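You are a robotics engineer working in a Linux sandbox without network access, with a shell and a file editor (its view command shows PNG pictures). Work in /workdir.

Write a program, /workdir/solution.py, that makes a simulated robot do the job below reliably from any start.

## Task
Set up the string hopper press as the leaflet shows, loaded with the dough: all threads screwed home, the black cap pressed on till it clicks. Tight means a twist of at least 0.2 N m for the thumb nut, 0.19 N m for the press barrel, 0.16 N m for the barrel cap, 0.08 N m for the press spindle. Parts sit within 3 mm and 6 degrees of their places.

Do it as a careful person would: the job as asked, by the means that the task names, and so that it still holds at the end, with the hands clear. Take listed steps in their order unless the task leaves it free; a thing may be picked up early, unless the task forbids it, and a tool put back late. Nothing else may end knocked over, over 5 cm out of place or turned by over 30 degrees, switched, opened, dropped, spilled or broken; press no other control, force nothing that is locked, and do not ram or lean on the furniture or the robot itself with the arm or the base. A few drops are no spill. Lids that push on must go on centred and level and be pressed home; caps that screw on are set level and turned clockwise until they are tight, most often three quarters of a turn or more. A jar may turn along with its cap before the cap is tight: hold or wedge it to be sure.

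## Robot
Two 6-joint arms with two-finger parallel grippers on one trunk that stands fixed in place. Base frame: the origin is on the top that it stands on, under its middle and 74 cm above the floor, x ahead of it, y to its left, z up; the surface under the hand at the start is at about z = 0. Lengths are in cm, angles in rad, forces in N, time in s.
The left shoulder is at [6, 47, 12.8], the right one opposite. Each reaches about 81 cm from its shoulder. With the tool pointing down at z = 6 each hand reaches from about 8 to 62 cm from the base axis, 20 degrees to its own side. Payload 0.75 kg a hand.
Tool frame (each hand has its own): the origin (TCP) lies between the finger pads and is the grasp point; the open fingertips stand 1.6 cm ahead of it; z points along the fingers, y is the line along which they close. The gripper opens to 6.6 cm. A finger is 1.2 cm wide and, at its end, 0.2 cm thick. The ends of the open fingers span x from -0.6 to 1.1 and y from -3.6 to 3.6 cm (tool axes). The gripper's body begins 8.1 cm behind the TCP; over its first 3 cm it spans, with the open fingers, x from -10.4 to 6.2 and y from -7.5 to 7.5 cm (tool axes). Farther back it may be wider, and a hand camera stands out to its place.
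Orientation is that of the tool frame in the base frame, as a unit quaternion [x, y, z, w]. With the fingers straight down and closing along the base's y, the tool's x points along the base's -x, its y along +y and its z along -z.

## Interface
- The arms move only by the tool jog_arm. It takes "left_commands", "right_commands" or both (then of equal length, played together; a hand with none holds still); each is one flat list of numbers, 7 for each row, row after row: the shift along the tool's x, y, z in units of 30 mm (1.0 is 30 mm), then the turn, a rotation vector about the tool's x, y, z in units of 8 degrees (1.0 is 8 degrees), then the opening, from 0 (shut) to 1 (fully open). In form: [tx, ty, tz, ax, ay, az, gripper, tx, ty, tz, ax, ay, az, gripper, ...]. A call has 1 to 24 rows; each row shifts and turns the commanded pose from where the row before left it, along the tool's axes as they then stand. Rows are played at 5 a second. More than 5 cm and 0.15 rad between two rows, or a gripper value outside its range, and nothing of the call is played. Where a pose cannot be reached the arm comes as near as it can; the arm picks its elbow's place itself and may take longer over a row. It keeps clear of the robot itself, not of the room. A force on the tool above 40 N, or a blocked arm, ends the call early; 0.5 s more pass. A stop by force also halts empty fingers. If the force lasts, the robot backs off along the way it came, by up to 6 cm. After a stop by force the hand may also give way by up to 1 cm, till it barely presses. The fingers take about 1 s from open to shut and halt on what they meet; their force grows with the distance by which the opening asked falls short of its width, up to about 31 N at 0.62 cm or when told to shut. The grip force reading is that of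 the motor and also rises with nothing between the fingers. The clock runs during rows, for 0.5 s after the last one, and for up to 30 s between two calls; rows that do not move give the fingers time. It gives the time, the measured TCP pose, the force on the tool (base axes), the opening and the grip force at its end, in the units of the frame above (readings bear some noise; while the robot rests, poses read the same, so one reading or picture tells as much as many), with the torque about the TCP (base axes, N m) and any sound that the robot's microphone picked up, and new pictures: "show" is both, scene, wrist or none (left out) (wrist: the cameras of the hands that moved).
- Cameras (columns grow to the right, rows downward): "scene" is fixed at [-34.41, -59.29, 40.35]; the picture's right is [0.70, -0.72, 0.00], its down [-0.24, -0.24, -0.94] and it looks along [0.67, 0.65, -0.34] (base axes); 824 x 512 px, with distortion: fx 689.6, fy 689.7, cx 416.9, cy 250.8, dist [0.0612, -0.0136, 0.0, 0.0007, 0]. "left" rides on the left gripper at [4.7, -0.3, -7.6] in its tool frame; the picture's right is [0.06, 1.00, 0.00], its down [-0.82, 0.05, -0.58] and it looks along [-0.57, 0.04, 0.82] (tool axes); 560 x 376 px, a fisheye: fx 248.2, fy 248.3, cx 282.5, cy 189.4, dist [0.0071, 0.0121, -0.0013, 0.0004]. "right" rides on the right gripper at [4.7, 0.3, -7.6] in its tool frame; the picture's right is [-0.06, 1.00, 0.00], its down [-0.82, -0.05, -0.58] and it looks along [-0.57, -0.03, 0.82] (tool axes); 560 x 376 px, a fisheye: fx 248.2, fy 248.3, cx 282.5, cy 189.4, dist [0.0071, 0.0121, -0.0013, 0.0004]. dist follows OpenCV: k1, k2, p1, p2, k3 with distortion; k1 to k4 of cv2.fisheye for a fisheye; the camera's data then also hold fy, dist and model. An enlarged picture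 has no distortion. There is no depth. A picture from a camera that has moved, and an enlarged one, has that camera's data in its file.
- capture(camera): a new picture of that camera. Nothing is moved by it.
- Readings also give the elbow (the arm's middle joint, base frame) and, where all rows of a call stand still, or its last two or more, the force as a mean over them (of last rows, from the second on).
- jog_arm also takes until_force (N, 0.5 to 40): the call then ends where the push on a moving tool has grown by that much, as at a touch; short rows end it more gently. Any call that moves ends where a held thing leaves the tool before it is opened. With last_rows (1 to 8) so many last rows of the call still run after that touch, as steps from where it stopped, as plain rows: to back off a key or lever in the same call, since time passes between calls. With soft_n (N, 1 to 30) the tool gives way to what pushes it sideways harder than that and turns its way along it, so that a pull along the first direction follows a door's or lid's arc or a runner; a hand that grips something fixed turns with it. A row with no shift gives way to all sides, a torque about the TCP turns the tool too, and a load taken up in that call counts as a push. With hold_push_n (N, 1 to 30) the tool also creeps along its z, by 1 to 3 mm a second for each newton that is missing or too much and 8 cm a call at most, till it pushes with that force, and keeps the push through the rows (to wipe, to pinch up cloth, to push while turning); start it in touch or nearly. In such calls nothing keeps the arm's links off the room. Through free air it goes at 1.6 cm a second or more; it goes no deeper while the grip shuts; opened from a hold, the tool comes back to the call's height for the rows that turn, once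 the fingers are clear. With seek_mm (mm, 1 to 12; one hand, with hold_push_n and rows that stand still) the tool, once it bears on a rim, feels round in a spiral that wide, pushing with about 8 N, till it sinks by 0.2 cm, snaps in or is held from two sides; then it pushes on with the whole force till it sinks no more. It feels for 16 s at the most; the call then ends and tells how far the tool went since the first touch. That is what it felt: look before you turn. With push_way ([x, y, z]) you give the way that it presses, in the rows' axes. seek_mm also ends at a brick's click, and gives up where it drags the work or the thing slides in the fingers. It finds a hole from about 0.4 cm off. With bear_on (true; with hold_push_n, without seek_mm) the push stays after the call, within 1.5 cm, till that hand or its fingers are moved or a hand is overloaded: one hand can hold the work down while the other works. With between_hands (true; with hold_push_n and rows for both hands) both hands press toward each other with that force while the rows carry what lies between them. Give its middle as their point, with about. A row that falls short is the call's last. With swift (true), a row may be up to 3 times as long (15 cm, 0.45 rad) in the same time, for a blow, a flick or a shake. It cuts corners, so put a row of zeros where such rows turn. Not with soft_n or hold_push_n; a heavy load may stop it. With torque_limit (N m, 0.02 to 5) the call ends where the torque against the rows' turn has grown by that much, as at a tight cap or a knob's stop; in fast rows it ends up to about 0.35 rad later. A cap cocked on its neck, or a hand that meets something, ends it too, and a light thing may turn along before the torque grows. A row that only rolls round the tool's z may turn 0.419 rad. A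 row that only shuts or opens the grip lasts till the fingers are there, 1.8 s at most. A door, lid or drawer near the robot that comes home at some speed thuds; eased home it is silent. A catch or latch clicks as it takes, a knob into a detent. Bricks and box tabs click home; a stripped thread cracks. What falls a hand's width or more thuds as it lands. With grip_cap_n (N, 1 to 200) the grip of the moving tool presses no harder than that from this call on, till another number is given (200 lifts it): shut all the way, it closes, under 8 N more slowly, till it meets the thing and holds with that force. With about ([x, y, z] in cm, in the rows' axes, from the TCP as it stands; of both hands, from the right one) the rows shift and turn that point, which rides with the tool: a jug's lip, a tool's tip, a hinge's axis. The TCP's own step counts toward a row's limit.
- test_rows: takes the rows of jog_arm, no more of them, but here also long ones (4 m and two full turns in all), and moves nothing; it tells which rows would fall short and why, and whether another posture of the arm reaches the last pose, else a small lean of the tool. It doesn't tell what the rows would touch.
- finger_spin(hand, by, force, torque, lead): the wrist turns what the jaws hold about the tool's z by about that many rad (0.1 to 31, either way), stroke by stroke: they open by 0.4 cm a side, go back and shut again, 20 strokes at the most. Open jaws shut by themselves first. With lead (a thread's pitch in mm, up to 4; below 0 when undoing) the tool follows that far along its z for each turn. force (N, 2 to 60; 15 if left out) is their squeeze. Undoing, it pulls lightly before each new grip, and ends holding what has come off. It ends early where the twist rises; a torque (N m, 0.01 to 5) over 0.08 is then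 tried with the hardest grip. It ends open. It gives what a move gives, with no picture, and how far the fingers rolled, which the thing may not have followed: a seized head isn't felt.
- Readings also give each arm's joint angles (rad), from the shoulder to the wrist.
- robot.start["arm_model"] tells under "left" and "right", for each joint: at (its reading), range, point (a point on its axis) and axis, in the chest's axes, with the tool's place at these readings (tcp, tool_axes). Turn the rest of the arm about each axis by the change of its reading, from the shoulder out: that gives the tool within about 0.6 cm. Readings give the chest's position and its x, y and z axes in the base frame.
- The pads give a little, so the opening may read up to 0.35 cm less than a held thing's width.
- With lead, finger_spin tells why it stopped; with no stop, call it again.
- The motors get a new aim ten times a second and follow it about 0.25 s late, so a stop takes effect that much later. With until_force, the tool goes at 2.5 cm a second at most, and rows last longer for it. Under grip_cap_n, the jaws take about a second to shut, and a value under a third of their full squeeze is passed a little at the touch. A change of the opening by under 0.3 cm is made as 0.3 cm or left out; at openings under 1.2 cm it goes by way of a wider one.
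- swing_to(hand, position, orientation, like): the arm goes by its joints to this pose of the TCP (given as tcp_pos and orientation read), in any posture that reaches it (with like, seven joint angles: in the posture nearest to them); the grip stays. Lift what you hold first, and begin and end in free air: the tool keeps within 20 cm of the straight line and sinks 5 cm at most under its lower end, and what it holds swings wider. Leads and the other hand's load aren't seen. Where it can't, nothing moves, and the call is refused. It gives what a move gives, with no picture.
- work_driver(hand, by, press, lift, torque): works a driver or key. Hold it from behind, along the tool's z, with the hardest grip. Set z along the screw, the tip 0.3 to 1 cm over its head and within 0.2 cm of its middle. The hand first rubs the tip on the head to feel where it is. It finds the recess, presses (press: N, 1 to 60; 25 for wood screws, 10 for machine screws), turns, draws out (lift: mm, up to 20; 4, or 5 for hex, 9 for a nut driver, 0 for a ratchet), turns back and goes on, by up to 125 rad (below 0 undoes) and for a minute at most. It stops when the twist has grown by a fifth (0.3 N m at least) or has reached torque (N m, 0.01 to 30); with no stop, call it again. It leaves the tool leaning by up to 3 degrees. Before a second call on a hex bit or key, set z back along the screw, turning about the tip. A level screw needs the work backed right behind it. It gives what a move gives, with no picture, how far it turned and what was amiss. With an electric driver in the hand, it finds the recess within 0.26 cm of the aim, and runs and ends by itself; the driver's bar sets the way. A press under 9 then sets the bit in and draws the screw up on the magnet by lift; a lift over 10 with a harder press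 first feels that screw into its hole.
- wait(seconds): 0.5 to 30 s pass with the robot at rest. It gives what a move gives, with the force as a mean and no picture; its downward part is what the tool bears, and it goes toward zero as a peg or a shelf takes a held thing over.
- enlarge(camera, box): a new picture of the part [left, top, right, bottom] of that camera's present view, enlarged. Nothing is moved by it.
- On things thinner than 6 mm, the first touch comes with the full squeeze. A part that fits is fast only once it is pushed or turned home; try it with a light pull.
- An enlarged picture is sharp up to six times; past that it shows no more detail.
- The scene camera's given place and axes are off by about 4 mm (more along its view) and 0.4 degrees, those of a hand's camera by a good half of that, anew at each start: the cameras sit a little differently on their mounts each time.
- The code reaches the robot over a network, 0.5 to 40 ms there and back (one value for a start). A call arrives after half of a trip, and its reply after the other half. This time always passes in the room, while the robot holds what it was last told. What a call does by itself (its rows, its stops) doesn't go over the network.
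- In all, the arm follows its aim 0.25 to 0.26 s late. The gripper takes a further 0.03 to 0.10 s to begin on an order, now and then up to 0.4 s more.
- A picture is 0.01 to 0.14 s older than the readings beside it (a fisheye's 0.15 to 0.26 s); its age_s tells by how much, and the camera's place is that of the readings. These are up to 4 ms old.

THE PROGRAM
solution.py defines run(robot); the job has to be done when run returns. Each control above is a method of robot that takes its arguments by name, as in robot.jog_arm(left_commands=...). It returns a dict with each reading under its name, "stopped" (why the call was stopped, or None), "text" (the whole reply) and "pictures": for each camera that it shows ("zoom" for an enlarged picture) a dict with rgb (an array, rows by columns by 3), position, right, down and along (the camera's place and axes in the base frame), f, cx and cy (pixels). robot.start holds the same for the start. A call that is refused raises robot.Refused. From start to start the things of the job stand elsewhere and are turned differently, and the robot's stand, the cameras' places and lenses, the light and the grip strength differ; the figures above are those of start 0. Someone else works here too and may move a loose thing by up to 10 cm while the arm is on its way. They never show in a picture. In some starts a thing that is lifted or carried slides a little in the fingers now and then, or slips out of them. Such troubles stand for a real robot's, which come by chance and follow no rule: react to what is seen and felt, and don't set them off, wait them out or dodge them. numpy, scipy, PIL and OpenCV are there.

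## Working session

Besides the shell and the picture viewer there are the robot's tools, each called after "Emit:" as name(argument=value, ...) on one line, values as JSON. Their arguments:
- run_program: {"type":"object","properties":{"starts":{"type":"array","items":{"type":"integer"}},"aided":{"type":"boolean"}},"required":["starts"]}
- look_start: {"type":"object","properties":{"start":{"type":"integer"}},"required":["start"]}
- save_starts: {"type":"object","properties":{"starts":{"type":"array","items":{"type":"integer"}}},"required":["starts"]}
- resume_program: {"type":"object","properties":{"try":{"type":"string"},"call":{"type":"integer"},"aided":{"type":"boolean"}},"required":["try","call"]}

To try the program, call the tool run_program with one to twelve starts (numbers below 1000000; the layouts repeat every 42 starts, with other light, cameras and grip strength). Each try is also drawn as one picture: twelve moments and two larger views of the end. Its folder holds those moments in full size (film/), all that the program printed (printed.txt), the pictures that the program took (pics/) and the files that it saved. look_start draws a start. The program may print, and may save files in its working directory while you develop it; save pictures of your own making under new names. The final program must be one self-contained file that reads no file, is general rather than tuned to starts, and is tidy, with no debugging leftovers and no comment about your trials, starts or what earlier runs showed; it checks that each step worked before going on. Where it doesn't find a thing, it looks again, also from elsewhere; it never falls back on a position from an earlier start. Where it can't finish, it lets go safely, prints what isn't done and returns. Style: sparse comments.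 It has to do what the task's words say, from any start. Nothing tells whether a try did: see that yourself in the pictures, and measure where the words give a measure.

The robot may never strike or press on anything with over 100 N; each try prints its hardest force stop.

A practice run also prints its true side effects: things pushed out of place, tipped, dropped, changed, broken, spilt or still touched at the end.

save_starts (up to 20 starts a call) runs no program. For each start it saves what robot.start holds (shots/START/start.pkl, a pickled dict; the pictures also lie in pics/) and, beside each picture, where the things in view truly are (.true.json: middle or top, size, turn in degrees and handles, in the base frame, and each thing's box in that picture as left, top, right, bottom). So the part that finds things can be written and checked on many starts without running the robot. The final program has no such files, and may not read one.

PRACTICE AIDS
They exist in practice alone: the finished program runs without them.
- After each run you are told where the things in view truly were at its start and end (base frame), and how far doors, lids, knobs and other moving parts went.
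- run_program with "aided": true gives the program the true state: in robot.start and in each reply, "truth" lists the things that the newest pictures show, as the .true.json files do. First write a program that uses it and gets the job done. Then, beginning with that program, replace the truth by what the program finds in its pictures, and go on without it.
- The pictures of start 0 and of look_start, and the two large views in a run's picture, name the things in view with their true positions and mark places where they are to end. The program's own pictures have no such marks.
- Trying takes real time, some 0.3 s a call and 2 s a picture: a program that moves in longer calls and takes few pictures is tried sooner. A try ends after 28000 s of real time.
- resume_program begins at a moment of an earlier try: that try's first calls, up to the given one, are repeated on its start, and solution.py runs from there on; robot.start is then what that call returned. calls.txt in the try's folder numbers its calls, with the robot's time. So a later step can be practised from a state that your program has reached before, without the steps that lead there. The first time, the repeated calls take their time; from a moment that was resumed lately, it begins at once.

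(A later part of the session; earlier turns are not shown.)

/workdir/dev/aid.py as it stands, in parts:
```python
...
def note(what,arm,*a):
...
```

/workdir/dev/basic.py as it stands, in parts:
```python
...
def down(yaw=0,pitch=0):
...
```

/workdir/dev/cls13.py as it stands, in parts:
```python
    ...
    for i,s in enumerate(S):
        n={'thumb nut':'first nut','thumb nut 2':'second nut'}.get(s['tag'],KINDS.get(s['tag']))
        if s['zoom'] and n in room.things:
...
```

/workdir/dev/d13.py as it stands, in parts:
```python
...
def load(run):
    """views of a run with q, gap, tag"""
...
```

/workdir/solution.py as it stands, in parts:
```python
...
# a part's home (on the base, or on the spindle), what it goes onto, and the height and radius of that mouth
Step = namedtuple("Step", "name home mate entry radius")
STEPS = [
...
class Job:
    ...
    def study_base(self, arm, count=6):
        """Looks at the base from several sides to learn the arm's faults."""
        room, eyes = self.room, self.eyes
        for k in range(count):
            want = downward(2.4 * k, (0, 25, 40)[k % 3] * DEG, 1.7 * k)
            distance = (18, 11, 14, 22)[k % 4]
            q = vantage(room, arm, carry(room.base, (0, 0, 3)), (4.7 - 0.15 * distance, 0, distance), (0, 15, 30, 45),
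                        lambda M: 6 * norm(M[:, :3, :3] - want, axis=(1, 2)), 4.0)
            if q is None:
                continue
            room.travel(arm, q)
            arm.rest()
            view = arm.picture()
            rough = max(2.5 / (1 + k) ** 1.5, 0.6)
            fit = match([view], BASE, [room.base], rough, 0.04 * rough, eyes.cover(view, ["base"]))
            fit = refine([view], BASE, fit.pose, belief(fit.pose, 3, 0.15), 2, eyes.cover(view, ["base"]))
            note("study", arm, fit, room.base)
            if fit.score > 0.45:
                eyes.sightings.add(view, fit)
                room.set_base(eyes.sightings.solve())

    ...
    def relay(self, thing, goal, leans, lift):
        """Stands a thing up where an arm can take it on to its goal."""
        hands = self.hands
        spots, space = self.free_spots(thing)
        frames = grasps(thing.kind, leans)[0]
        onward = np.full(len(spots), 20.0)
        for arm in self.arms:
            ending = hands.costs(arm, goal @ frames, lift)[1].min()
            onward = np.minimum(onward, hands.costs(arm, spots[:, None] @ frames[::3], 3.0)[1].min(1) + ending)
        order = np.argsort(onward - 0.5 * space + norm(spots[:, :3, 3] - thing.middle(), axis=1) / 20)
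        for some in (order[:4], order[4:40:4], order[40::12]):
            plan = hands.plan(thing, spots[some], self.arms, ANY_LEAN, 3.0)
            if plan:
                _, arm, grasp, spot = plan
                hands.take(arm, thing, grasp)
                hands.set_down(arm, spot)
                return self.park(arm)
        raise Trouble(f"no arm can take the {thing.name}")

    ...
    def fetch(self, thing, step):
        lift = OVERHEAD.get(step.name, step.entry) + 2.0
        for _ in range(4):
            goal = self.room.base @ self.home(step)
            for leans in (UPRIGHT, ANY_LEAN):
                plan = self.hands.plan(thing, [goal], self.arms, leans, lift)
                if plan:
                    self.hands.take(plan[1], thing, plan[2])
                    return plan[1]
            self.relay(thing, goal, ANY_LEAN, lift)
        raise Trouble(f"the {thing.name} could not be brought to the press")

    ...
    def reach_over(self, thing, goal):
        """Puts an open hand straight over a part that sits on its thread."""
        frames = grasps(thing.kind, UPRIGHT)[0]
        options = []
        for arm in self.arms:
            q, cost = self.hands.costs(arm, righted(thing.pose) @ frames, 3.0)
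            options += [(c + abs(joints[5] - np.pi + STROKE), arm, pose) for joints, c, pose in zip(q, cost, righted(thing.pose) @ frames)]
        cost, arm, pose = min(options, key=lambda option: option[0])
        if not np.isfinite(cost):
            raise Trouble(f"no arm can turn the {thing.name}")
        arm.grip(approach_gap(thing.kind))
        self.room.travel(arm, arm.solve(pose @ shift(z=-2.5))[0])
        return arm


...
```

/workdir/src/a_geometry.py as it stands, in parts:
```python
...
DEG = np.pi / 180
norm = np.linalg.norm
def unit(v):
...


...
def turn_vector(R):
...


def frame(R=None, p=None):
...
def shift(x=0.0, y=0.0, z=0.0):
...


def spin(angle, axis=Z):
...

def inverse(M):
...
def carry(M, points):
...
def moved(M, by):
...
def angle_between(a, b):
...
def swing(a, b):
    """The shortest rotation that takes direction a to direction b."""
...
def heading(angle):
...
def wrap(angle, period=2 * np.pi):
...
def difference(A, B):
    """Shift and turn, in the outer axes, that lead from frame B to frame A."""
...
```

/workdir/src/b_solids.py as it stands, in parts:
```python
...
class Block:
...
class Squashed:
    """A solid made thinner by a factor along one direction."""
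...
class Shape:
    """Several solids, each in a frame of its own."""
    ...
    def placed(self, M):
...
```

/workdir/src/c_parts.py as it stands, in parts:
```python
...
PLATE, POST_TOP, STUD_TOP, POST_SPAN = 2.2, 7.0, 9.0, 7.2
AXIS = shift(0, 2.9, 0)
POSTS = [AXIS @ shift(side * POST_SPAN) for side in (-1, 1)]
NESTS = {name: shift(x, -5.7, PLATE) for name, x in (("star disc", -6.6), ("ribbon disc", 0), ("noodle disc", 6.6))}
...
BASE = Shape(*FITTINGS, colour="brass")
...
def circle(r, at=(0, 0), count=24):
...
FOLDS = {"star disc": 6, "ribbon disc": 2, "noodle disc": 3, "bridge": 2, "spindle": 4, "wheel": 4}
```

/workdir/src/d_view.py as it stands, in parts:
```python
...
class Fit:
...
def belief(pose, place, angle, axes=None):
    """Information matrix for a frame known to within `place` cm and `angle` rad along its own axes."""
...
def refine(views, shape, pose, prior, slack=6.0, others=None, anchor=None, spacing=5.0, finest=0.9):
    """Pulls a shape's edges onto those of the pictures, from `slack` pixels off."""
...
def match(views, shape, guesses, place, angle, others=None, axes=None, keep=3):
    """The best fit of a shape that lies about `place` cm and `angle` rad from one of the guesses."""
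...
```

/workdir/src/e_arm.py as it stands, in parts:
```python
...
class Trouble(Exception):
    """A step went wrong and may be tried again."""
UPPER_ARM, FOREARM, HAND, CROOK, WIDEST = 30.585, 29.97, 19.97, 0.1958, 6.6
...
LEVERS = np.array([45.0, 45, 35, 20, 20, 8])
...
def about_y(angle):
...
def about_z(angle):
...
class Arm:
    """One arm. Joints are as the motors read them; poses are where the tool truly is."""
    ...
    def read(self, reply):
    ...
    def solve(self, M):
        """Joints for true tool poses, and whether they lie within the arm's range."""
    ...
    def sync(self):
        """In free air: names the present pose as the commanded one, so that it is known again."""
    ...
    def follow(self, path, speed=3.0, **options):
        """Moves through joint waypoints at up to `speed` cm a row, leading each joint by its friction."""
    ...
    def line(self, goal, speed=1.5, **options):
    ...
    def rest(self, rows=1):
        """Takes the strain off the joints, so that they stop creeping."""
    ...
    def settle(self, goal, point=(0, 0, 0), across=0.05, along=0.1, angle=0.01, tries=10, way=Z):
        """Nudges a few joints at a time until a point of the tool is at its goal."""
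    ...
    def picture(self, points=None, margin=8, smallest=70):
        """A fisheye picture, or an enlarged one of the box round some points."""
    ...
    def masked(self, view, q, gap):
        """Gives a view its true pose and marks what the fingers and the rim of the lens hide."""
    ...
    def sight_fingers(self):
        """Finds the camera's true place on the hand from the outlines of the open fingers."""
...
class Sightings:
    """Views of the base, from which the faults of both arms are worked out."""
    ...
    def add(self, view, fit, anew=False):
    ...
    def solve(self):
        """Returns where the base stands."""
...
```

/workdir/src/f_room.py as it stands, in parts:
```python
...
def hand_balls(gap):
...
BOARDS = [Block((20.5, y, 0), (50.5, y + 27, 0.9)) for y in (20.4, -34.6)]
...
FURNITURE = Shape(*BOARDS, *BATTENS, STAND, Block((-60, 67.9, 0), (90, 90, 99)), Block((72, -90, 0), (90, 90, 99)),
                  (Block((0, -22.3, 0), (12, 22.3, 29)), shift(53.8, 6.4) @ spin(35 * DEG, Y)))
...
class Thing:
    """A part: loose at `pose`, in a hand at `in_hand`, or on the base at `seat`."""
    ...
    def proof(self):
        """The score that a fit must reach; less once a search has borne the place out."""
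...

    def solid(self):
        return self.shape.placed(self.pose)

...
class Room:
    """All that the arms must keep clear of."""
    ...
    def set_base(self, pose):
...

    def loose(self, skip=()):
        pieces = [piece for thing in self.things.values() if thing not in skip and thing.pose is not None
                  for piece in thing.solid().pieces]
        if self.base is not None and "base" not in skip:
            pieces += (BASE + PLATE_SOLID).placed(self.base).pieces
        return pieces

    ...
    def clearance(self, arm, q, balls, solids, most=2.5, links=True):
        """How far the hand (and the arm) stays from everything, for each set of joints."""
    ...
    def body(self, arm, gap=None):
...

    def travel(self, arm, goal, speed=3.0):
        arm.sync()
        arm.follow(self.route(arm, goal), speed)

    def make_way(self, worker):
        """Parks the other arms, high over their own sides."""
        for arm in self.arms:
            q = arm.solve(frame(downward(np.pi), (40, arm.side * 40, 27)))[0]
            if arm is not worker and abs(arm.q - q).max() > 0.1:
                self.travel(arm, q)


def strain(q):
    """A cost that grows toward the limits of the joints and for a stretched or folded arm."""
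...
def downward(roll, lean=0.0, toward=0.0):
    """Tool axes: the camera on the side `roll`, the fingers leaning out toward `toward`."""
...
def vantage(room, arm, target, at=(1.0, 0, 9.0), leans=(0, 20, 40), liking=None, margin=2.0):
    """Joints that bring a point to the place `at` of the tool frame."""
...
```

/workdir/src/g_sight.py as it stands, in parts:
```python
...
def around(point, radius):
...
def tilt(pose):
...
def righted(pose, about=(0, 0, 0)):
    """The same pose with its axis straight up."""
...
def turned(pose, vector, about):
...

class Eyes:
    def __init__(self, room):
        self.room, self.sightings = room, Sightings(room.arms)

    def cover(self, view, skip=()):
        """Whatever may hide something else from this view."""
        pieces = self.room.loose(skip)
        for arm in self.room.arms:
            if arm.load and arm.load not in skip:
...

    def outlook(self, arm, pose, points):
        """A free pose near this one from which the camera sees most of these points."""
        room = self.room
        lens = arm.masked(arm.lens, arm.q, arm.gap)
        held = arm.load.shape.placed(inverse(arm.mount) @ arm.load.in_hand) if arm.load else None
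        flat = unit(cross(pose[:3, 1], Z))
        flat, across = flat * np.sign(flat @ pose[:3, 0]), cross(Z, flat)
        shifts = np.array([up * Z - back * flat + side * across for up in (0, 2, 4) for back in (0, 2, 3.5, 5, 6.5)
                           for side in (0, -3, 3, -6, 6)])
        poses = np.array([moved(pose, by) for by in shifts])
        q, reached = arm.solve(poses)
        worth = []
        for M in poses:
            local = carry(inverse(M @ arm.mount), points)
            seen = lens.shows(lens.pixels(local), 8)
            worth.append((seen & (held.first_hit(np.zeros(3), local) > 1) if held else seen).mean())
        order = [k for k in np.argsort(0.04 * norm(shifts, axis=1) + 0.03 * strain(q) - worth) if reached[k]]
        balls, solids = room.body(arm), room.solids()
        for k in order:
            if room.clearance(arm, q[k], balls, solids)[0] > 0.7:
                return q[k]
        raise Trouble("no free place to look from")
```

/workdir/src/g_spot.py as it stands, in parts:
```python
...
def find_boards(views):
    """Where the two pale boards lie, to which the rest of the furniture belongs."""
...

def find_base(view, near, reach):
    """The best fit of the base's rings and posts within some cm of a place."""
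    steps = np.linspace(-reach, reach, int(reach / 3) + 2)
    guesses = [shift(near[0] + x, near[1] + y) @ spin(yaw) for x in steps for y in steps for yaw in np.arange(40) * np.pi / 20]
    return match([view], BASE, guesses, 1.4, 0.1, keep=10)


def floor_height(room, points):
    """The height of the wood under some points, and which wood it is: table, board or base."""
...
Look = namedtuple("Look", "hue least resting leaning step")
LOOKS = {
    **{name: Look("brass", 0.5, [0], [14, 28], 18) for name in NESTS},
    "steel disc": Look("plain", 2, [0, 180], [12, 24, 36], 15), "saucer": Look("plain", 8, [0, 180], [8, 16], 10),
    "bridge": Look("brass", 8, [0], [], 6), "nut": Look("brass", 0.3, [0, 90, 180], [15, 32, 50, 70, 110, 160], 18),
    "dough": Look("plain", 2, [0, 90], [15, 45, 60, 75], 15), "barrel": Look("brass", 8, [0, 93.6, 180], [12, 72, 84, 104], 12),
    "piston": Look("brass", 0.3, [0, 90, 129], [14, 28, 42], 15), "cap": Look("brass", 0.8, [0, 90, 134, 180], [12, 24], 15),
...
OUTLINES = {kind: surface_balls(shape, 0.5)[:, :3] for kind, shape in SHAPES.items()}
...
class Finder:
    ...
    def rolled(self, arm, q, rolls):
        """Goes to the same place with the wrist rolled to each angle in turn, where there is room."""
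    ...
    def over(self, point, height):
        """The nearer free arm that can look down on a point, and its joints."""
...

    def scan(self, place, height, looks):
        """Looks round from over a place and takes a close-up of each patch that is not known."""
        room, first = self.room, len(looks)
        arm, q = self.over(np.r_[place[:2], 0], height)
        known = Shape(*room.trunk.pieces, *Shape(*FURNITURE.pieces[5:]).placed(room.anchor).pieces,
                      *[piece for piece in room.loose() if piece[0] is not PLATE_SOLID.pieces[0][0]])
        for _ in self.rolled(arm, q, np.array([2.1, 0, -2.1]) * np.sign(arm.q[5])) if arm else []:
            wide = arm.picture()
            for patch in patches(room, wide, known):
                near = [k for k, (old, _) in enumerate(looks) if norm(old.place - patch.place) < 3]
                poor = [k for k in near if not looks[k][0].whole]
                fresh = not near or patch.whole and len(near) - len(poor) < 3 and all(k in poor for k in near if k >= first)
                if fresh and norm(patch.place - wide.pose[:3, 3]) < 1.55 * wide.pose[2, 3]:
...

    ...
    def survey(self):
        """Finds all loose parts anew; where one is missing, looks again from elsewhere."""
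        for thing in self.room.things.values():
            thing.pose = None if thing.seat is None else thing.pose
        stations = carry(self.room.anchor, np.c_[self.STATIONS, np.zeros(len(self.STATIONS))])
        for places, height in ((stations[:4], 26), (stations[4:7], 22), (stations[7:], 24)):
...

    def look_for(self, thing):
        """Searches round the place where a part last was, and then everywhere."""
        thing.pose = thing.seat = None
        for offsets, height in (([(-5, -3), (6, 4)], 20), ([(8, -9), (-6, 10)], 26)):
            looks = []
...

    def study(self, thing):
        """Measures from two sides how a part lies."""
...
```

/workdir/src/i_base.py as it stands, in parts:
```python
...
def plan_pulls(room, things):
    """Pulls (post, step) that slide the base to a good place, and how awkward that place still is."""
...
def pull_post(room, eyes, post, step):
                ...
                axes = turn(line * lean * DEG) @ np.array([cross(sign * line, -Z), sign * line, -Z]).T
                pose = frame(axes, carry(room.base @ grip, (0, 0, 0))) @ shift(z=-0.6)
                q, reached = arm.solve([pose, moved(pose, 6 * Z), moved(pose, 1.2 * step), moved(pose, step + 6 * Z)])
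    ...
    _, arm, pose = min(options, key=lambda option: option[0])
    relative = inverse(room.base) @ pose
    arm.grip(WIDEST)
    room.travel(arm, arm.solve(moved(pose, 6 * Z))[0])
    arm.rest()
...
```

View /workdir/start0/pics/000_scene.png

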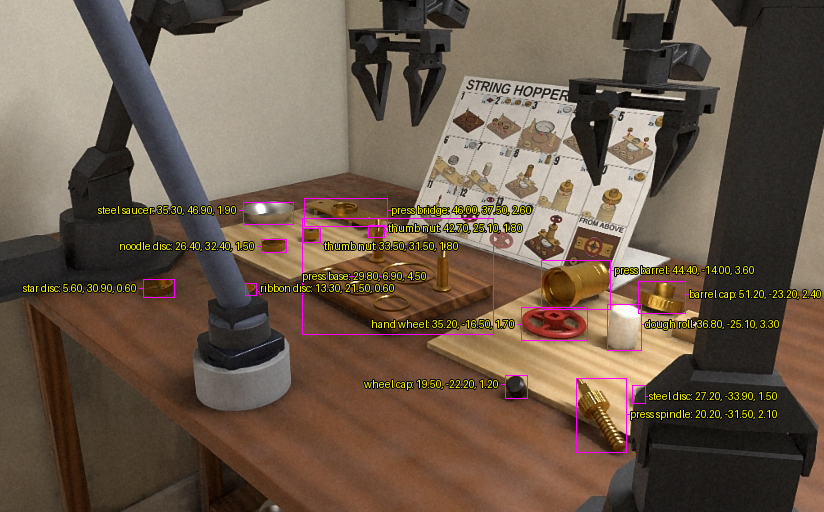

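```bash
cd /workdir && grep -h -A0 -E "heard|stopped|left the" runs/022_start*/log.txt runs/021_start*/log.txt runs/016_start*/log.txt | cut -c1-260 | sort -k4 | uniq | awk 'NR%3==1' | head -20; grep -hE "sunk|=====|sink " runs/022_start3/log.txt | cut -c1-150 | head -40
```

```text
--
  814 #630   !! jog_arm stopped in row 10 (right hand): the torque grew by the amount asked; the commanded pose is now the measured one ['stops so far: 1, the hardest at 40 N', 'stopped in row 10 (right hand): the torque grew by the amount asked; the commanded
  661 #503   !! jog_arm stopped in row 2 (right hand): the force on the tool passed its limit at 41 N (the readings are from after the stop); the commanded pose is now the measured one ['stops so far: 1, the hardest at 41 N', 'stopped in row 2 (right hand): th
  236 #144   !! jog_arm stopped in row 23 (left hand): the held thing left the tool; the commanded pose is now the measured one ['heard: thud', 'stopped in row 23 (left hand): the held thing left the tool; the commanded pose is now the measured one']
  409 #299   !! jog_arm stopped in row 8 (right hand): the torque grew by the amount asked; the commanded pose is now the measured one ['stopped in row 8 (right hand): the torque grew by the amount asked; the commanded pose is now the measured one']
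  568 #433   !! jog_arm stopped in row 9 (right hand): the torque grew by the amount asked; the commanded pose is now the measured one ['stopped in row 9 (right hand): the torque grew by the amount asked; the commanded pose is now the measured one']
  474 #348 TROUBLE the right arm was stopped: stopped in row 2 (right hand): the force on the tool passed its limit at 40 N (the readings are from after the stop); the commanded pose is now the measured one
  520 #388 TROUBLE the right arm was stopped: stopped in row 2 (right hand): the force on the tool passed its limit at 44 N (the readings are from after the stop); the commanded pose is now the measured one
  160 #92 ===== bridge
  201 #132 sink l off [-0.02  0.05 -0.04] [ 0.3  0.2 -0.1] gap 5.58 sq 30.7 F [ 1.7 -7.1 11.5] 0.05
  202 #133 sunk True xyz [20.81 -4.09  8.06] q5 1.798 lead 0.000 T 0.03 gap 5.58 sq 31 [  1. -10.  -0.]
  212 #140 ===== steel disc
  239 #165 sink r off [-0.03 -0.09  0.08] [-0.  0. -0.] gap 3.91 sq 18.0 F [-0.9 -3.2  8.7] 0.05
  240 #166 sunk True xyz [21.42 -3.76  9.94] q5 0.827 lead 0.002 T -0.01 gap 3.91 sq 18 [2. 8. 2.]
  248 #172 ===== dough
  276 #197 sink r off [ 0.03 -0.04 -0.2 ] [ 0.   0.3 -0.2] gap 2.72 sq 4.4 F [0.6 2.  5.8] 0.05
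  277 #198 sunk True xyz [21.13 -3.37 12.03] q5 0.063 lead 0.005 T -0.00 gap 2.72 sq 4 [0. 5. 1.]
  285 #204 ===== barrel
  336 #250 sink r off [0.01 0.01 0.2 ] [ 0.2 -0.3  0.1] gap 4.69 sq 30.4 F [ 2.2 11.2  1.3] 0.05
  338 #251 sink r off [0.04 0.07 0.21] [ 0.5 -0.4  0.1] gap 4.69 sq 29.2 F [ 0.2  1.7 13. ] 0.3
  340 #252 sink r off [0.03 0.01 0.18] [ 0.9 -0.1 -0.1] gap 4.69 sq 29.5 F [ 2.4  6.1 -3.1] 0.3
  344 #253 sink r off [0.01 0.06 0.17] [ 0.6 -0.4  0.1] gap 4.69 sq 29.3 F [2.  9.7 1.6] 0.4
  345 #254 sunk False xyz [21.09 -3.88 16.25] q5 -2.564 lead 0.003 T 0.04 gap 4.69 sq 29 [2. 7. 0.]
  428 #320 ===== piston
  465 #350 sink r off [-0.02 -0.04 -0.29] [-0.3  0.4 -0.1] gap 1.29 sq 30.9 F [1.1 3.  4.8] 0.05
  466 #351 sunk True xyz [21.63 -3.75 16.08] q5 1.342 lead 0.000 T 0.02 gap 1.29 sq 31 [2. 2. 1.]
  475 #357 ===== cap
  503 #382 sink r off [-0.11 -0.03  0.08] [0.5 0.1 0.4] gap 2.45 sq 31.1 F [ 1.   6.3 16. ] 0.05
  504 #383 sunk True xyz [21.18 -3.73 19.15] q5 -2.583 lead -0.002 T -0.00 gap 2.45 sq 31 [2. 6. 5.]
  588 #454 ===== spindle
  685 #531 sink r off [-0.11  0.11  0.4 ] [ 0.8 -0.2 -0. ] gap 2.65 sq 31.2 F [-0.7  0.   9.4] 0.05
  687 #532 sink r off [-0.1   0.16  0.4 ] [ 1.1 -0.3  0.2] gap 2.65 sq 31.3 F [ 0.3  0.3 11.7] 0.3
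  690 #533 sink r off [-0.09 -0.01  0.36] [ 0.9 -0.3  0. ] gap 2.65 sq 31.0 F [3.8 6.5 5.4] 0.3
  694 #534 sink r off [-0.09  0.02  0.37] [ 1.  -0.2  0.3] gap 2.65 sq 31.0 F [4.4 7.6 4.8] 0.4
  695 #535 sunk False xyz [21.02 -4.83 23.37] q5 2.588 lead 0.001 T 0.05 gap 2.65 sq 31 [2. 3. 1.]
  829 #644 ===== wheel
  854 #667 sink r off [-0.03 -0.01 -0.02] [ 0.1  0.  -0. ] gap 2.52 sq 30.7 F [3.1 9.7 2.7] 0.05
  855 #668 sunk True xyz [21.22 -3.79 24.08] q5 1.805 lead -0.001 T -0.01 gap 2.52 sq 31 [-1. -5. -5.]
  864 #674 ===== black cap
  898 #705 sink r off [ 0.08 -0.02  0.29] [ 0.5 -0.3 -0.1] gap 1.90 sq 18.6 F [ 3.5 13.   7.3] 0.05
  900 #706 sink r off [0.03 0.07 0.15] [ 0.8 -0.1 -0.1] gap 1.90 sq 18.1 F [ 0.7  1.5 12.2] 0.3
  903 #707 sink r off [ 0.07 -0.19  0.15] [ 0.5 -0.3  0.1] gap 1.90 sq 18.5 F [1.1 5.6 0.5] 0.3
  904 #708 sunk False xyz [20.88 -4.09 25.23] q5 -2.648 lead 0.001 T -0.03 gap 1.90 sq 18 [-2. -6. -9.]
```

```bash
cd /workdir && grep -hE "heard" runs/022_start*/log.txt | cut -c1-160; grep -hE "sunk|seat|height|=====" runs/022_start3/log.txt | cut -c1-60 | sed -n 8,60p | paste - - | cut -c1-140;  grep -hE "sink |seat|=====" runs/022_start13/log.txt runs/022_start8/log.txt| cut -c1-70 | paste - - - | tail -28
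```

```text
  284 #200   !! jog_arm None ['heard: thud']
  900 #706   !! jog_arm None ['heard: snap', 'stops so far: 1, the hardest at 40 N']
  277 #198 sunk True xyz [21.13 -3.37 12.03] q5 0.063 lead 0	  281 #203    seat [-0.1   2.97  8.3 ]
  285 #204 ===== barrel	  345 #254 sunk False xyz [21.09 -3.88 16.25] q5 -2.564 lead
  355 #258 height 0.4016799719309745 xyz [21.16 -3.81 15.98]	  373 #272 height 0.25736965150389324 xyz [21.15 -3.75 15.83
  393 #285 height 0.09377646655612182 xyz [21.17 -3.79 15.7 	  418 #312 height 0.0511991298766894 xyz [21.17 -3.77 15.72]
  424 #319    seat [-0.07  2.9   7.6 ]	  428 #320 ===== piston
  466 #351 sunk True xyz [21.63 -3.75 16.08] q5 1.342 lead 0	  470 #356    seat [-0.02  2.96 13.1 ]
  475 #357 ===== cap	  504 #383 sunk True xyz [21.18 -3.73 19.15] q5 -2.583 lead 
  513 #387 height 0.43418362312902836 xyz [21.2  -3.79 19.02	  531 #400 height 0.2082845795646069 xyz [21.15 -3.94 18.51]
  549 #414 height 0.06491680955825885 xyz [21.18 -3.89 18.49	  578 #446 height 0.08968357786717185 xyz [21.16 -3.83 18.42
  583 #453    seat [-0.07  2.86 14.92]	  588 #454 ===== spindle
  695 #535 sunk False xyz [21.02 -4.83 23.37] q5 2.588 lead 	  699 #540    seat [-0.05  2.82 17.95]
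  726 #557 height 2.1922157095895702 xyz [21.09 -3.71 23.57]	  745 #573 height 1.8185766081741246 xyz [21.06 -3.77 23.26]
  767 #592 height 1.471841572047106 xyz [21.07 -3.91 22.92] 	  784 #605 height 1.011439962199825 xyz [21.08 -3.79 22.52] 
  801 #619 height 0.729355270863012 xyz [21.08 -3.97 22.07] 	  818 #636 height 0.49451540028403507 xyz [21.06 -3.84 22.03
  824 #643    seat [-0.1   2.88 15.95]	  829 #644 ===== wheel
  855 #668 sunk True xyz [21.22 -3.79 24.08] q5 1.805 lead -	  859 #673    seat [-0.04  2.92 21.72]
  864 #674 ===== black cap	  904 #708 sunk False xyz [20.88 -4.09 25.23] q5 -2.648 lead
  908 #713    seat [-0.03  2.89 23.37]	
  159 #93 ===== bridge	  198 #131 sink l off [ 0.08 -0.11 -0.06] [-0.1  0.  -0.1] gap 5.57 sq	  203 #137    seat [-0.01  3.04  6.97]
  209 #139 ===== steel disc	  235 #162 sink r off [-0.05  0.08  0.28] [-0.1  0.  -0.1] gap 3.84 sq	  237 #163 sink r off [-0.07  0.07  0.15] [ 0.   0.1 -0.1] gap 3.84 sq
  240 #164 sink r off [-0.01  0.05  0.14] [ 0.2 -0.2 -0.2] gap 3.84 sq	  244 #170    seat [-0.02  3.    7.99]	  249 #171 ===== dough
  283 #198 sink r off [ 0.05  0.24 -0.17] [ 0.1  0.1 -0.2] gap 2.76 sq	  287 #204    seat [-0.27  3.32  7.9 ]	  294 #206 ===== barrel
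  342 #243 sink r off [-0.01  0.01  0.19] [ 0.2  0.1 -0.2] gap 4.68 sq	  343 #244 sink r off [-0.02  0.04  0.17] [ 0.4 -0.1 -0.1] gap 4.68 sq	  346 #245 sink r off [-0.01 -0.02  0.17] [ 0.7 -0.3 -0.1] gap 4.68 sq
  350 #246 sink r off [ 0.01 -0.07  0.14] [ 0.7  0.  -0.2] gap 4.68 sq	  428 #314    seat [-0.02  3.04  7.55]	  433 #315 ===== piston
  472 #348 sink r off [ 0.02  0.07 -0.13] [-0.1  0.1  0.2] gap 1.32 sq	  476 #354    seat [-0.2   3.01 12.86]	  481 #355 ===== cap
  517 #382 sink r off [0.16 0.05 0.56] [ 0.8 -0.5 -0.3] gap 2.54 sq 29	  519 #383 sink r off [0.18 0.12 0.41] [ 1.  -0.5  0.2] gap 2.57 sq 30	  522 #384 sink r off [ 0.28 -0.12  0.35] [ 0.7 -0.4 -0.3] gap 2.57 sq
  526 #385 sink r off [0.12 0.04 0.02] [ 0.4  0.1 -0.2] gap 2.54 sq 30	  636 #486    seat [ 0.02  3.08 14.85]	  641 #487 ===== spindle
  704 #542 sink r off [0.06 0.11 0.19] [ 0.4  0.5 -0.5] gap 2.64 sq 30	  705 #543 sink r off [0.04 0.21 0.18] [ 0.6  0.7 -0.8] gap 2.64 sq 29	  708 #544 sink r off [ 0.08 -0.15  0.16] [ 0.7 -0.4 -0.2] gap 2.64 sq
  712 #545 sink r off [ 0.03 -0.07  0.14] [ 0.4 -0.3 -0.7] gap 2.64 sq	  717 #551    seat [-0.09  3.22 18.04]	  840 #653    seat [ 0.03  3.09 16.23]
  845 #654 ===== wheel	  885 #692 sink r off [-0.05  0.02 -0.07] [-0.  -0.1 -0. ] gap 2.52 sq	  890 #698    seat [ 0.01  3.18 21.7 ]
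  894 #699 ===== black cap	  926 #727 sink r off [-0.02  0.03 -0.03] [ 0.2 -0.4  0.1] gap 1.90 sq	  931 #733    seat [-0.02  3.25 23.52]
  163 #92 ===== bridge	  197 #124 sink l off [-0.01 -0.01 -0.04] [0.2 0.  0. ] gap 5.56 sq 32	  202 #130    seat [-0.02  2.85  6.94]
  207 #131 ===== steel disc	  242 #159 sink r off [ 0.03 -0.03  0.1 ] [-0.1  0.  -0.5] gap 3.89 sq	  246 #165    seat [-0.    2.95  7.93]
  252 #166 ===== dough	  281 #192 sink r off [ 0.01  0.08 -0.33] [ 0.3  0.  -0. ] gap 2.81 sq	  286 #198    seat [-0.03  3.01  8.13]
  292 #199 ===== barrel	  344 #243 sink r off [0.14 0.12 0.06] [ 0.4 -0.4 -0.2] gap 4.70 sq 32	  349 #249    seat [0.2  2.79 8.11]
  451 #331    seat [-0.01  2.92  7.57]	  455 #332 ===== piston	
```

```bash
cd /workdir && python - <<'E'
import re
def sub(path,a,b,count=1):
    s=open(path).read(); assert a in s,(path,a); open(path,'w').write(s.replace(a,b,count))

# room
sub('src/f_room.py','''    def travel(self, arm, goal, speed=3.0):
        arm.sync()
''','''    def travel(self, arm, goal, speed=3.0):
        if goal is None:
            raise Trouble("no free place for the hand")
        arm.sync()
''')
sub('src/f_room.py','''    def make_way(self, worker):''','''    def withdraw(self, arm):
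        """Backs straight out of a tight place: up with a load, else along the fingers."""
        way = Z if arm.load else -arm.tool()[:3, 2]
        poses = np.array([moved(arm.tool(), way * distance) for distance in range(11)])
        q, reached = arm.solve(poses)
        space = np.where(reached, np.minimum(self.clearance(arm, q, self.body(arm), self.solids()), 1.5), -9)
        if space.argmax() > 0:
            arm.line(poses[space.argmax()], 0.7)

    def make_way(self, worker):''')
sub('src/f_room.py','''    def solid(self):
''','''    def lose(self, place=None):
        self.last = place if place is not None else self.last if self.pose is None else self.middle()
        self.pose = self.seat = None

    def solid(self):
''')
sub('src/f_room.py','''    def loose(self, skip=()):''','''    def assembly(self, skip=()):
        """The parts that sit on the base, and their shape together with the base's own fittings."""
        seated = [thing for thing in self.things.values() if thing.seat is not None and thing not in skip]
        return seated, Shape(*BASE.pieces, *[piece for thing in seated for piece in thing.shape.placed(thing.seat).pieces])

    def loose(self, skip=()):''')

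s=open('src/g_sight.py').read()
a=s.index('class Eyes:'); b=s.index('    def outlook(')
s=s[:a]+'''def unspun(pose, like):
    """The turn about its own axis that makes a pose most like another."""
    R = pose[:3, :3].T @ like[:3, :3]
    return spin(np.arctan2(R[1, 0] - R[0, 1], R[0, 0] + R[1, 1]))


def spins(kind, pose):
    """The pose in all turns about its axis that look different."""
    period = 2 * np.pi / FOLDS.get(kind, 1)
    return [pose @ spin(wrap(a, period)) for a in (np.arange(0, period, 0.2) if kind in FOLDS and kind != "bridge" else [0])]


class Eyes:
    def __init__(self, room):
        self.room, self.sightings, self.base_lost = room, Sightings(room.arms), False

    def cover(self, skip=()):
        """Whatever may hide something else from view."""
        pieces = self.room.loose(skip)
        for arm in self.room.arms:
            if arm.load and arm.load not in skip:
                pieces += arm.load.shape.placed(arm.tool() @ arm.load.in_hand).pieces
        return Shape(*pieces) if pieces else None

    def close_up(self, arm, shape, pose, margin=1.2):
        return arm.picture(around(carry(pose, shape.middle), max(4.0, 0.9 * shape.radius + margin)))

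    def station(self, arm, place=0.5, skip=()):
        """Finds the base, with all that sits on it, in a new wide picture."""
        room, view = self.room, arm.picture()
        seated, shape = room.assembly(skip)
        level = righted(room.base)
        level[2, 3] = 0
        fit = match([view], shape, [level], (place, place, 0.3), (0.01, 0.01, 0.02 + 0.03 * place), self.cover(["base"] + seated))
        note("station", arm, fit, room.base)
        self.base_lost = fit.score < 0.35 or fit.count < 40
        if self.base_lost:
            raise Trouble("the base is not where it was")
        room.set_base(fit.pose)

    def loose_thing(self, arm, thing):
        """Measures a thing from where the hand is."""
        view, others = self.close_up(arm, thing.shape, thing.pose), self.cover([thing])
        fit = match([view], thing.shape, [thing.pose], 0.6, (0.05, 0.05, 0.1), others)
        if tilt(fit.pose) < 4 * DEG:
            level = righted(fit.pose, thing.shape.middle)
            fit = refine([view], thing.shape, level, belief(level, 0.6, (0.005, 0.005, 0.1)), 3.0, others)
        note(thing.name, arm, fit, thing.pose, view, thing.shape)
        if fit.score < thing.proof():
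            raise Trouble(f"the {thing.name} is not where it was")
        thing.pose = fit.pose

    def closely(self, view, shape, point, others, twist=0.006):
        """Fits a shape given in the base's axes near one of its points; the fit's pose is that of the base."""
        pivot = frame(p=point)
        shape, guess = shape.placed(inverse(pivot)), self.room.base @ pivot
        fit = match([view], shape, [guess], (0.15, 0.15, 0.08), (0.003, 0.003, twist), others)
        note("mate", view.arm, fit, guess, view, shape, others)
        fit.pose = fit.pose @ inverse(pivot)
        return fit

    def mate(self, arm, thing, mouth, radius):
        """Measures closely what a part is to go onto; returns where the base would be by that."""
        view = arm.picture(around(carry(self.room.base, mouth), radius))
        fit = self.closely(view, thing.shape.placed(thing.seat) if thing else BASE, mouth, self.cover([thing or "base"]),
                           0.1 if thing and thing.kind == "spindle" else 0.006)
        if fit.score < 0.25:
            raise Trouble("the place for the part is not seen")
        return fit.pose

    def seat_of(self, arm, thing):
        """Measures how a part sits on the base, against all else in the same close-up; None if it is not there."""
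        room = self.room
        self.station(arm, skip=[thing])
        view, (seated, rest) = self.close_up(arm, thing.shape, thing.pose, 1.8), room.assembly([thing])
        fit = self.closely(view, rest, carry(thing.seat, thing.shape.middle), self.cover(["base"] + seated))
        if fit.score > 0.3 and fit.count > 60:
            room.set_base(fit.pose)
        others = self.cover([thing])
        fit = match([view], thing.shape, spins(thing.kind, thing.pose), 0.3, (0.04, 0.04, 0.12), others)
        note("seat " + thing.name, arm, fit, thing.pose, view, thing.shape, others)
        return inverse(room.base) @ fit.pose if fit.score > 0.25 else None

    def in_fingers(self, arm):
        """Fits of the load as it was held, and as it may have slid or swung since; their poses are in the tool's axes."""
        thing, tool = arm.load, arm.tool()
        shape, pivot = thing.shape, frame(p=carry(inverse(thing.in_hand), (0.3, 0, 1.0)))
        if thing.kind == "dough":
            way = unit(thing.in_hand[1, :3] * (1, 1, 0))
            shape = Shape(Squashed(shape.pieces[0][0], way, min(arm.gap / 3.3, 1)), colour="white")
        shape, guess, others = shape.placed(inverse(pivot)), tool @ thing.in_hand @ pivot, self.cover([thing])
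        view = self.close_up(arm, shape, guess)
        swung = [turned(guess, tool[:3, 1] * a * DEG, (0, 0, 0)) for a in (0, 8, -8, 17, -17, 28, -28, 40, -40, 55, -55)]
        fits = [match([view], shape, [guess], (0.15, 0.06, 0.12), (0.02, 0.04, 0.08), axes=tool[:3, :3]),
                match([view], shape, swung, (0.4, 0.12, 0.4), (0.05, 0.12, 0.12), axes=tool[:3, :3])]
        for fit in fits:
            note("held " + thing.name, arm, fit, guess, view, shape)
            fit.pose = inverse(tool) @ fit.pose @ inverse(pivot)
        return fits

    def held_thing(self, arm):
        """Measures how the load sits between the fingers."""
        steady, swung = self.in_fingers(arm)
        fit = swung if swung.score > steady.score + 0.06 else steady
        if fit.score < 0.25:
            raise Trouble(f"the {arm.load.name} is not seen in the hand")
        arm.load.in_hand = fit.pose

    def check_hold(self, arm):
        fit = max(self.in_fingers(arm), key=lambda fit: fit.score)
        slip = difference(fit.pose, arm.load.in_hand)
        if fit.score > 0.3 and (norm(slip[:2]) > 0.25 or abs(slip[2]) > 0.45 or norm(slip[3:5]) > 5 * DEG):
            raise Trouble(f"the {arm.load.name} has slid in the fingers")

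'''+s[b:]
s=s.replace(", others = tool @ thing.in_hand @ pivot, self.cover([thing])"," = tool @ thing.in_hand @ pivot") 
s=s.replace("shape, guess, others = shape.placed(inverse(pivot)), tool @ thing.in_hand @ pivot, self.cover([thing])","shape, guess = shape.placed(inverse(pivot)), tool @ thing.in_hand @ pivot")
open('src/g_sight.py','w').write(s)

s=open('src/g_spot.py').read()
s=s.replace('''def find_base(view, near, reach):
    """The best fit of the base's rings and posts within some cm of a place."""
    steps = np.linspace(-reach, reach, int(reach / 3) + 2)
    guesses = [shift(near[0] + x, near[1] + y) @ spin(yaw) for x in steps for y in steps for yaw in np.arange(40) * np.pi / 20]
    return match([view], BASE, guesses, 1.4, 0.1, keep=10)


''','')
s=s.replace('"bridge": Look("brass", 8, [0], [], 6)','"bridge": Look("brass", 8, [0], [0], 6)')
s=s.replace('''    def scan(self, place, height, looks):''','''    def find_base(self, near, yaws):
        """Looks round over a place, and over others beside it, for the base with all that sits on it."""
        shape, steps, views = self.room.assembly()[1], np.linspace(-12, 12, 6), []
        guesses = [shift(near[0] + x, near[1] + y) @ spin(yaw) for x in steps for y in steps for yaw in yaws]
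        for offset in ((0, 0), (-7, 5), (6, -5)):
            arm, q = self.over(np.r_[np.add(near[:2], offset), 0], max(24, shape.high[2] + 6))
            fits = []
            for _ in self.rolled(arm, q, np.array([2.1, 0, -2.1]) * np.sign(arm.q[5])) if arm else []:
                views.append(arm.picture())
                fits.append(match(views[-1:], shape, guesses, 1.4, 0.1, keep=10))
                note("base", arm, fits[-1], guesses[0])
                if fits[-1].score > 0.6 and fits[-1].count > 200:
                    break
            best = max(fits, key=Fit.merit, default=Fit(None))
            if best.score > 0.4:
                self.room.set_base(best.pose)
                self.eyes.base_lost = False
                return views
        raise Trouble("the base is nowhere to be seen")

    def scan(self, place, height, looks):''')
s=s.replace('''        thing.pose = thing.seat = None
        for offsets''','''        thing.lose()
        for offsets''')
s=s.replace('''            thing.pose = None if thing.seat is None else thing.pose
''','''            if thing.seat is None:
                thing.lose()
''')
s+='''
    def locate(self, thing):
        """Makes sure of how a part lies, searching for it where it has gone."""
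        if thing.pose is not None:
            try:
                return self.study(thing)
            except Trouble:
                thing.searches += 1
        self.look_for(thing)
        self.study(thing)
'''
open('src/g_spot.py','w').write(s)
sub('src/i_base.py','@ shift(z=-0.6)','@ shift(-PAD_MIDDLE, 0, -0.6)')
sub('src/i_base.py','''    relative = inverse(room.base) @ pose
''','''    relative = inverse(room.base) @ pose
    room.make_way(arm)
''')
E
cat > src/h_hands.py <<'E'


# ---------------------------------------------------------------- taking, setting down and screwing

Grip = namedtuple("Grip", "height leaning_height width past force")
GRIPS = {
    **{name: Grip(0.75, 0.7, 4.0, 0.4, 20) for name in [*NESTS, "steel disc"]},
    "saucer": Grip(1.6, 1.6, 0.1, 0.4, 31), "bridge": Grip(0.24, 0.24, 5.58, 0.6, 31),
    "nut": Grip(1.2, 1.2, 2.75, 0.85, 31), "dough": Grip(3.2, 2.8, 3.0, 1.0, 3), "barrel": Grip(7.5, 4.6, 4.8, 0.9, 31),
    "piston": Grip(2.4, 2.2, 1.38, 0.45, 31), "cap": Grip(2.6, 2.6, 2.57, 0.6, 31),
    "spindle": Grip(5.07, 5.07, 2.76, 0.7, 31), "wheel": Grip(1.2, 1.2, 2.61, 0.4, 31),
    "black cap": Grip(0.8, 0.8, 2.0, 0.45, 31),
}
Thread = namedtuple("Thread", "pitch length tight")
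THREADS = {"nut": Thread(0.125, 0.77, 0.2), "barrel": Thread(0.2, 0.62, 0.19), "cap": Thread(0.2, 0.6, 0.16),
           "spindle": Thread(0.4, 2.05, 0.08)}
TIPS, PAD_MIDDLE, STROKE = 1.55, 0.36, 2.85
FLIP = np.diag([-1.0, 1, -1, 1])


def grasps(kind, leans):
    """Tool frames in a part's own frame, and what speaks against each."""
    grip, frames, drawbacks = GRIPS[kind], [], []
    for lean in leans:
        place = shift(z=grip.leaning_height if abs(lean) > 20 else grip.height)
        if kind == "saucer":
            place = shift(0, 4.44) @ place @ spin(-15 * DEG, X)
        pad = shift(-0.07 if kind in THREADS and not lean else -PAD_MIDDLE, 0, grip.past - TIPS)
        for roll in (0, np.pi) if kind == "bridge" else np.arange(24) * np.pi / 12:
            for way, drawback in [(pad, 0)] + {"saucer": [(spin(np.pi) @ pad, 0)], "bridge": [(shift(z=-0.48) @ pad, 4)]}.get(kind, []):
                frames.append(spin(roll) @ place @ spin(lean * DEG, Y) @ FLIP @ way)
                drawbacks.append(abs(lean) / 15 + drawback)
    return np.array(frames), np.array(drawbacks)


def likenesses(kind):
    """The turns that leave a part looking the same."""
    folds = FOLDS[kind] if kind in FOLDS and kind != "spindle" else 24
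    return np.array([spin(2 * np.pi * k / folds) for k in range(folds)])


def approach_gap(kind, leaving=False):
    return min(GRIPS[kind].width + (0.55 if leaving and kind == "piston" else 1.7 if kind == "dough" else 1.3), WIDEST)


def in_line(thing):
    """Whether a roll of the wrist turns the load about its own axis."""
    middle = carry(thing.in_hand, (0, 0, GRIPS[thing.kind].height))
    return angle_between(thing.in_hand[:3, 2], -Z) < 2 * DEG and norm(middle[:2] - (0.07, 0)) < 0.15


class Hands:
    def __init__(self, room, eyes):
        self.room, self.eyes = room, eyes

    def costs(self, arm, poses, lift):
        """Joints and strain for tool poses that also have to be reached from `lift` cm above."""
        q, reached = arm.solve(poses)
        above = poses.copy()
        above[..., 2, 3] += lift
        high, also = arm.solve(above)
        good = reached & also & (abs(high - q).max(-1) < 0.8) & (poses[..., 2, 2] < -0.4) & (abs(poses[..., 2, 1]) < 0.75)
        return q, np.where(good, np.maximum(strain(q), strain(high)), np.inf)

    def room_for(self, arm, pose, kind, solids, links=True, leaving=False):
        """How clear the open hand stays on its way in to a pose."""
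        q, reached = arm.solve([pose @ shift(z=-back) for back in (0, 1.2, 3.5)])
        return self.room.clearance(arm, q, hand_balls(approach_gap(kind, leaving)), solids, 1.0, links).min() if reached.all() else -1

    def room_to_take(self, arm, thing, pose, grasp, solids):
        own = self.room_for(arm, pose @ grasp, thing.kind, thing.shape.placed(pose), False) + 0.3
        return own if own < 0 else min(own, self.room_for(arm, pose @ grasp, thing.kind, solids))

    def plan(self, thing, pose, goals, leans, lift):
        """The best arm and grasp for taking a thing that lies at a pose to one of the goals."""
        frames, drawbacks = grasps(thing.kind, leans)
        goals = (np.asarray(goals)[:, None] @ likenesses(thing.kind)).reshape(-1, 4, 4)
        options = []
        for arm in self.room.arms:
            taking = self.costs(arm, pose @ frames, 3.0)[1] + drawbacks
            for k in np.flatnonzero(np.isfinite(taking)):
                setting = self.costs(arm, goals @ frames[k], lift)[1]
                if np.isfinite(setting).any():
                    options.append((taking[k] + setting.min(), arm, frames[k], setting))
        there, best = self.room.solids([thing]), None
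        for cost, arm, grasp, setting in sorted(options, key=lambda option: option[0]):
            if best and cost > best[0]:
                break
            space = self.room_to_take(arm, thing, pose, grasp, there)
            for k in np.argsort(setting)[:12] if space > 0.05 else []:
                if np.isfinite(setting[k]) and self.room_for(arm, goals[k] @ grasp, thing.kind, there, True, True) > -0.1:
                    cost += setting[k] - setting.min() + 4 * max(0.6 - space, 0)
                    if not best or cost < best[0]:
                        best = cost, arm, grasp, goals[k]
                    break
        return best

    def ease(self, arm, thing, pose, lean, lift):
        """The least cost of holding a thing at a pose with one lean of the hand."""
        frames, drawbacks = grasps(thing.kind, [lean])
        costs, solids = self.costs(arm, pose @ frames, lift)[1] + drawbacks / 2, self.room.solids([thing])
        for k in np.argsort(costs):
            if np.isfinite(costs[k]) and self.room_to_take(arm, thing, pose, frames[k], solids) > 0.05:
                return costs[k]
        return np.inf

    def holds(self, arm, kind):
        return abs(arm.gap - GRIPS[kind].width) < 0.45

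    def close(self, arm, thing):
        grip, held = GRIPS[thing.kind], inverse(arm.tool()) @ thing.pose
        arm.grip(grip.width - 0.1 if thing.kind == "dough" else 0, grip.force, 2)
        if not self.holds(arm, thing.kind):
            arm.grip(approach_gap(thing.kind, True), rows=2)
            raise Trouble(f"the fingers missed the {thing.name}")
        if thing.kind != "saucer":
            held[1, 3] -= carry(held, (0, 0, grip.height))[1]
        thing.lose()
        arm.load, thing.in_hand = thing, held

    def take(self, arm, thing, grasp):
        """Measures the thing from just above it, closes the fingers on it and lifts it."""
        self.room.make_way(arm)
        arm.grip(max(approach_gap(thing.kind), 4.5), 200)
        for _ in range(3):
            before = thing.pose
            self.room.travel(arm, arm.solve(thing.pose @ grasp @ shift(z=-3.5))[0])
            arm.rest()
            self.eyes.loose_thing(arm, thing)
            grasp = grasp if thing.kind == "bridge" else unspun(thing.pose, before) @ grasp
            if norm(difference(thing.pose @ grasp, before @ grasp)[:3]) < 1.2:
                break
        goal = thing.pose @ grasp
        arm.opening = approach_gap(thing.kind) / WIDEST
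        arm.line(goal @ shift(z=-1.6))
        arm.settle(goal @ shift(z=-1.6), (0, 0, 1), 0.2, 0.5, 0.03, 4, goal[:3, 2])
        arm.line(goal @ shift(z=-0.1), 0.5)
        arm.settle(goal, (0, 0, 1), 0.06 if thing.kind in THREADS else 0.12, 0.1, 0.02, 10, goal[:3, 2])
        arm.rest()
        self.close(arm, thing)
        note("grip", arm, goal)
        arm.line(moved(arm.tool(), 3.0 * Z), 1.0)
        arm.rest()
        self.eyes.held_thing(arm)

    def placing(self, arm, goal, lift, wound=False):
        """Of all the turns of the load that look the same at the goal, the one the arm manages best."""
        thing, solids = arm.load, self.room.solids()
        poses = goal @ likenesses(thing.kind) @ inverse(thing.in_hand)
        q, cost = self.costs(arm, poses, lift)
        cost = cost + (abs(q[:, 5] + 2.5) if wound else norm((q - arm.q) * LEVERS, axis=1) / 100)
        space = np.array([self.room_for(arm, pose, thing.kind, solids, True, True) if np.isfinite(c) else -1
                          for pose, c in zip(poses, cost)])
        if space.max() < -0.25:
            raise Trouble(f"the {thing.name} cannot be set down as it is held")
        return likenesses(thing.kind)[np.argmin(np.where(space < -0.25, np.inf, cost - 4 * np.minimum(space, 0.6)))]

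    def lower(self, arm, goal, heights, across=0.05):
        """Brings the load down over its goal, lining it up at each of the heights."""
        back, foot = inverse(arm.load.in_hand), arm.load.in_hand[:3, 3]
        for height in heights:
            arm.line(moved(goal, height * Z) @ back, 0.6)
            arm.settle(moved(goal, height * Z) @ back, foot, across, 0.15, 0.012)

    def height_over(self, arm, goal):
        return (arm.tool() @ arm.load.in_hand)[2, 3] - goal[2, 3]

    def sink(self, arm, goal, slack):
        """Presses the load lightly into its place, stirring it where it sticks."""
        back, rock = inverse(arm.load.in_hand), 0.5 * (arm.load.kind == "wheel")
        for press, stir in ((0.05, 0), (0.3, 0), (0.3, 0.2), (0.4, 0.4)):
            depth = max(self.height_over(arm, goal) - 0.3, 0) if stir else 0
            path = [moved(goal, stir * heading(a) * (a < 7) + (depth - press) * Z) @ spin(rock * stir * np.sin(2 * a) * (a < 7)) @ back
                    for a in np.arange(10 if stir else 1) * 0.8]
            arm.follow(arm.solve(path)[0], 0.25)
            note("sink", arm, goal @ back, press)
            if self.height_over(arm, goal) < slack or arm.clicked:
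                break
        arm.rest()
        if self.height_over(arm, goal) > 0.5 and not arm.clicked:
            raise Trouble(f"the {arm.load.name} does not go in")

    def press(self, arm):
        """Pushes the load straight down, harder each time, until it clicks."""
        start = arm.tool()
        for depth in (0.3, 0.55, 0.8, 1.05):
            if not arm.clicked:
                arm.follow(arm.solve([moved(start, -depth * Z)])[0], 0.15)
                note("press", arm, start, depth)
        arm.rest()
        if not arm.clicked:
            raise Trouble(f"the {arm.load.name} does not click")

    def release(self, arm):
        thing = arm.load
        thing.pose, arm.load = arm.tool() @ thing.in_hand, None
        arm.grip(approach_gap(thing.kind, True), rows=2)

    def back_off(self, arm):
        arm.line(arm.tool() @ shift(z=-3.5), 0.8)
        arm.rest()

    def set_down(self, arm, goal, turn_it=True):
        thing = arm.load
        goal = goal @ self.placing(arm, goal, 3.0) if turn_it else goal
        self.room.travel(arm, arm.solve(moved(goal, 2.5 * Z) @ inverse(thing.in_hand))[0])
        arm.rest()
        if turn_it:
            self.eyes.held_thing(arm)
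        self.lower(arm, goal, [0.8], 0.3)
        arm.line(moved(goal, -0.2 * Z) @ inverse(thing.in_hand), 0.25)
        note("down", arm, goal @ inverse(thing.in_hand))
        arm.rest()
        self.release(arm)
        self.back_off(arm)

    def centre_on(self, arm, thing, axis):
        """Rolls the open hand back, sees the part from two sides on the way, and grips it on the roll axis."""
        grip, views = GRIPS[thing.kind], []
        pose = frame(axis, carry(thing.pose, (0, 0, grip.height))) @ shift(z=-grip.height)
        for roll in (np.pi - STROKE, -STROKE):
            arm.roll(roll - arm.q[5])
            views.append(self.eyes.close_up(arm, thing.shape, pose))
        others = self.eyes.cover([thing])
        fit = match(views, thing.shape, spins(thing.kind, pose), 0.2, (0.004, 0.004, 0.1), others)
        note("regrip", arm, fit, pose, views[-1], thing.shape, others)
        if fit.score < 0.2:
            raise Trouble(f"the {thing.name} is not seen between the fingers")
        thing.pose, tool = fit.pose, arm.tool()
        goal = frame(swing(tool[:3, 2], -axis[:, 2]) @ tool[:3, :3], carry(fit.pose, (0, 0, grip.height)))
        goal = goal @ shift(-0.07, 0, grip.past - TIPS)
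        if norm(difference(goal, tool)[:3]) > 0.8:
            arm.line(goal, 0.5)
        arm.settle(goal, (0, 0, 1), 0.06, 0.15, 0.015)
        note("centred", arm, goal)
        arm.rest()
        self.close(arm, thing)

    def stroke(self, arm, sink):
        """Turns the load clockwise as far as the wrist goes, bearing down on it; tells whether it got stiff."""
        for part in (0.5, 1.0):
            arm.follow(arm.solve([moved(arm.tool(), -sink / 2 * Z)])[0], 0.3)
            start = arm.q[5]
            stiff = arm.roll(part * (STROKE - start), 0.3, torque_limit=0.1)
            arm.load.turns += (arm.q[5] - start) / (2 * np.pi)
            note("stroke", arm, stiff)
            if stiff:
                return True
        return False

    def tighten(self, arm, tight):
        """Turns on in small steps; tells whether the twist passed `tight` with a margin."""
        twists = []
        while len(twists) < 12 and arm.q[5] < 3.0:
            arm.roll(0.025)
            twists.append(arm.twist)
            note("tighten", arm, len(twists))
            if np.mean(twists[-2:]) > 1.6 * tight + 0.12 and len(twists) > 1:
                break
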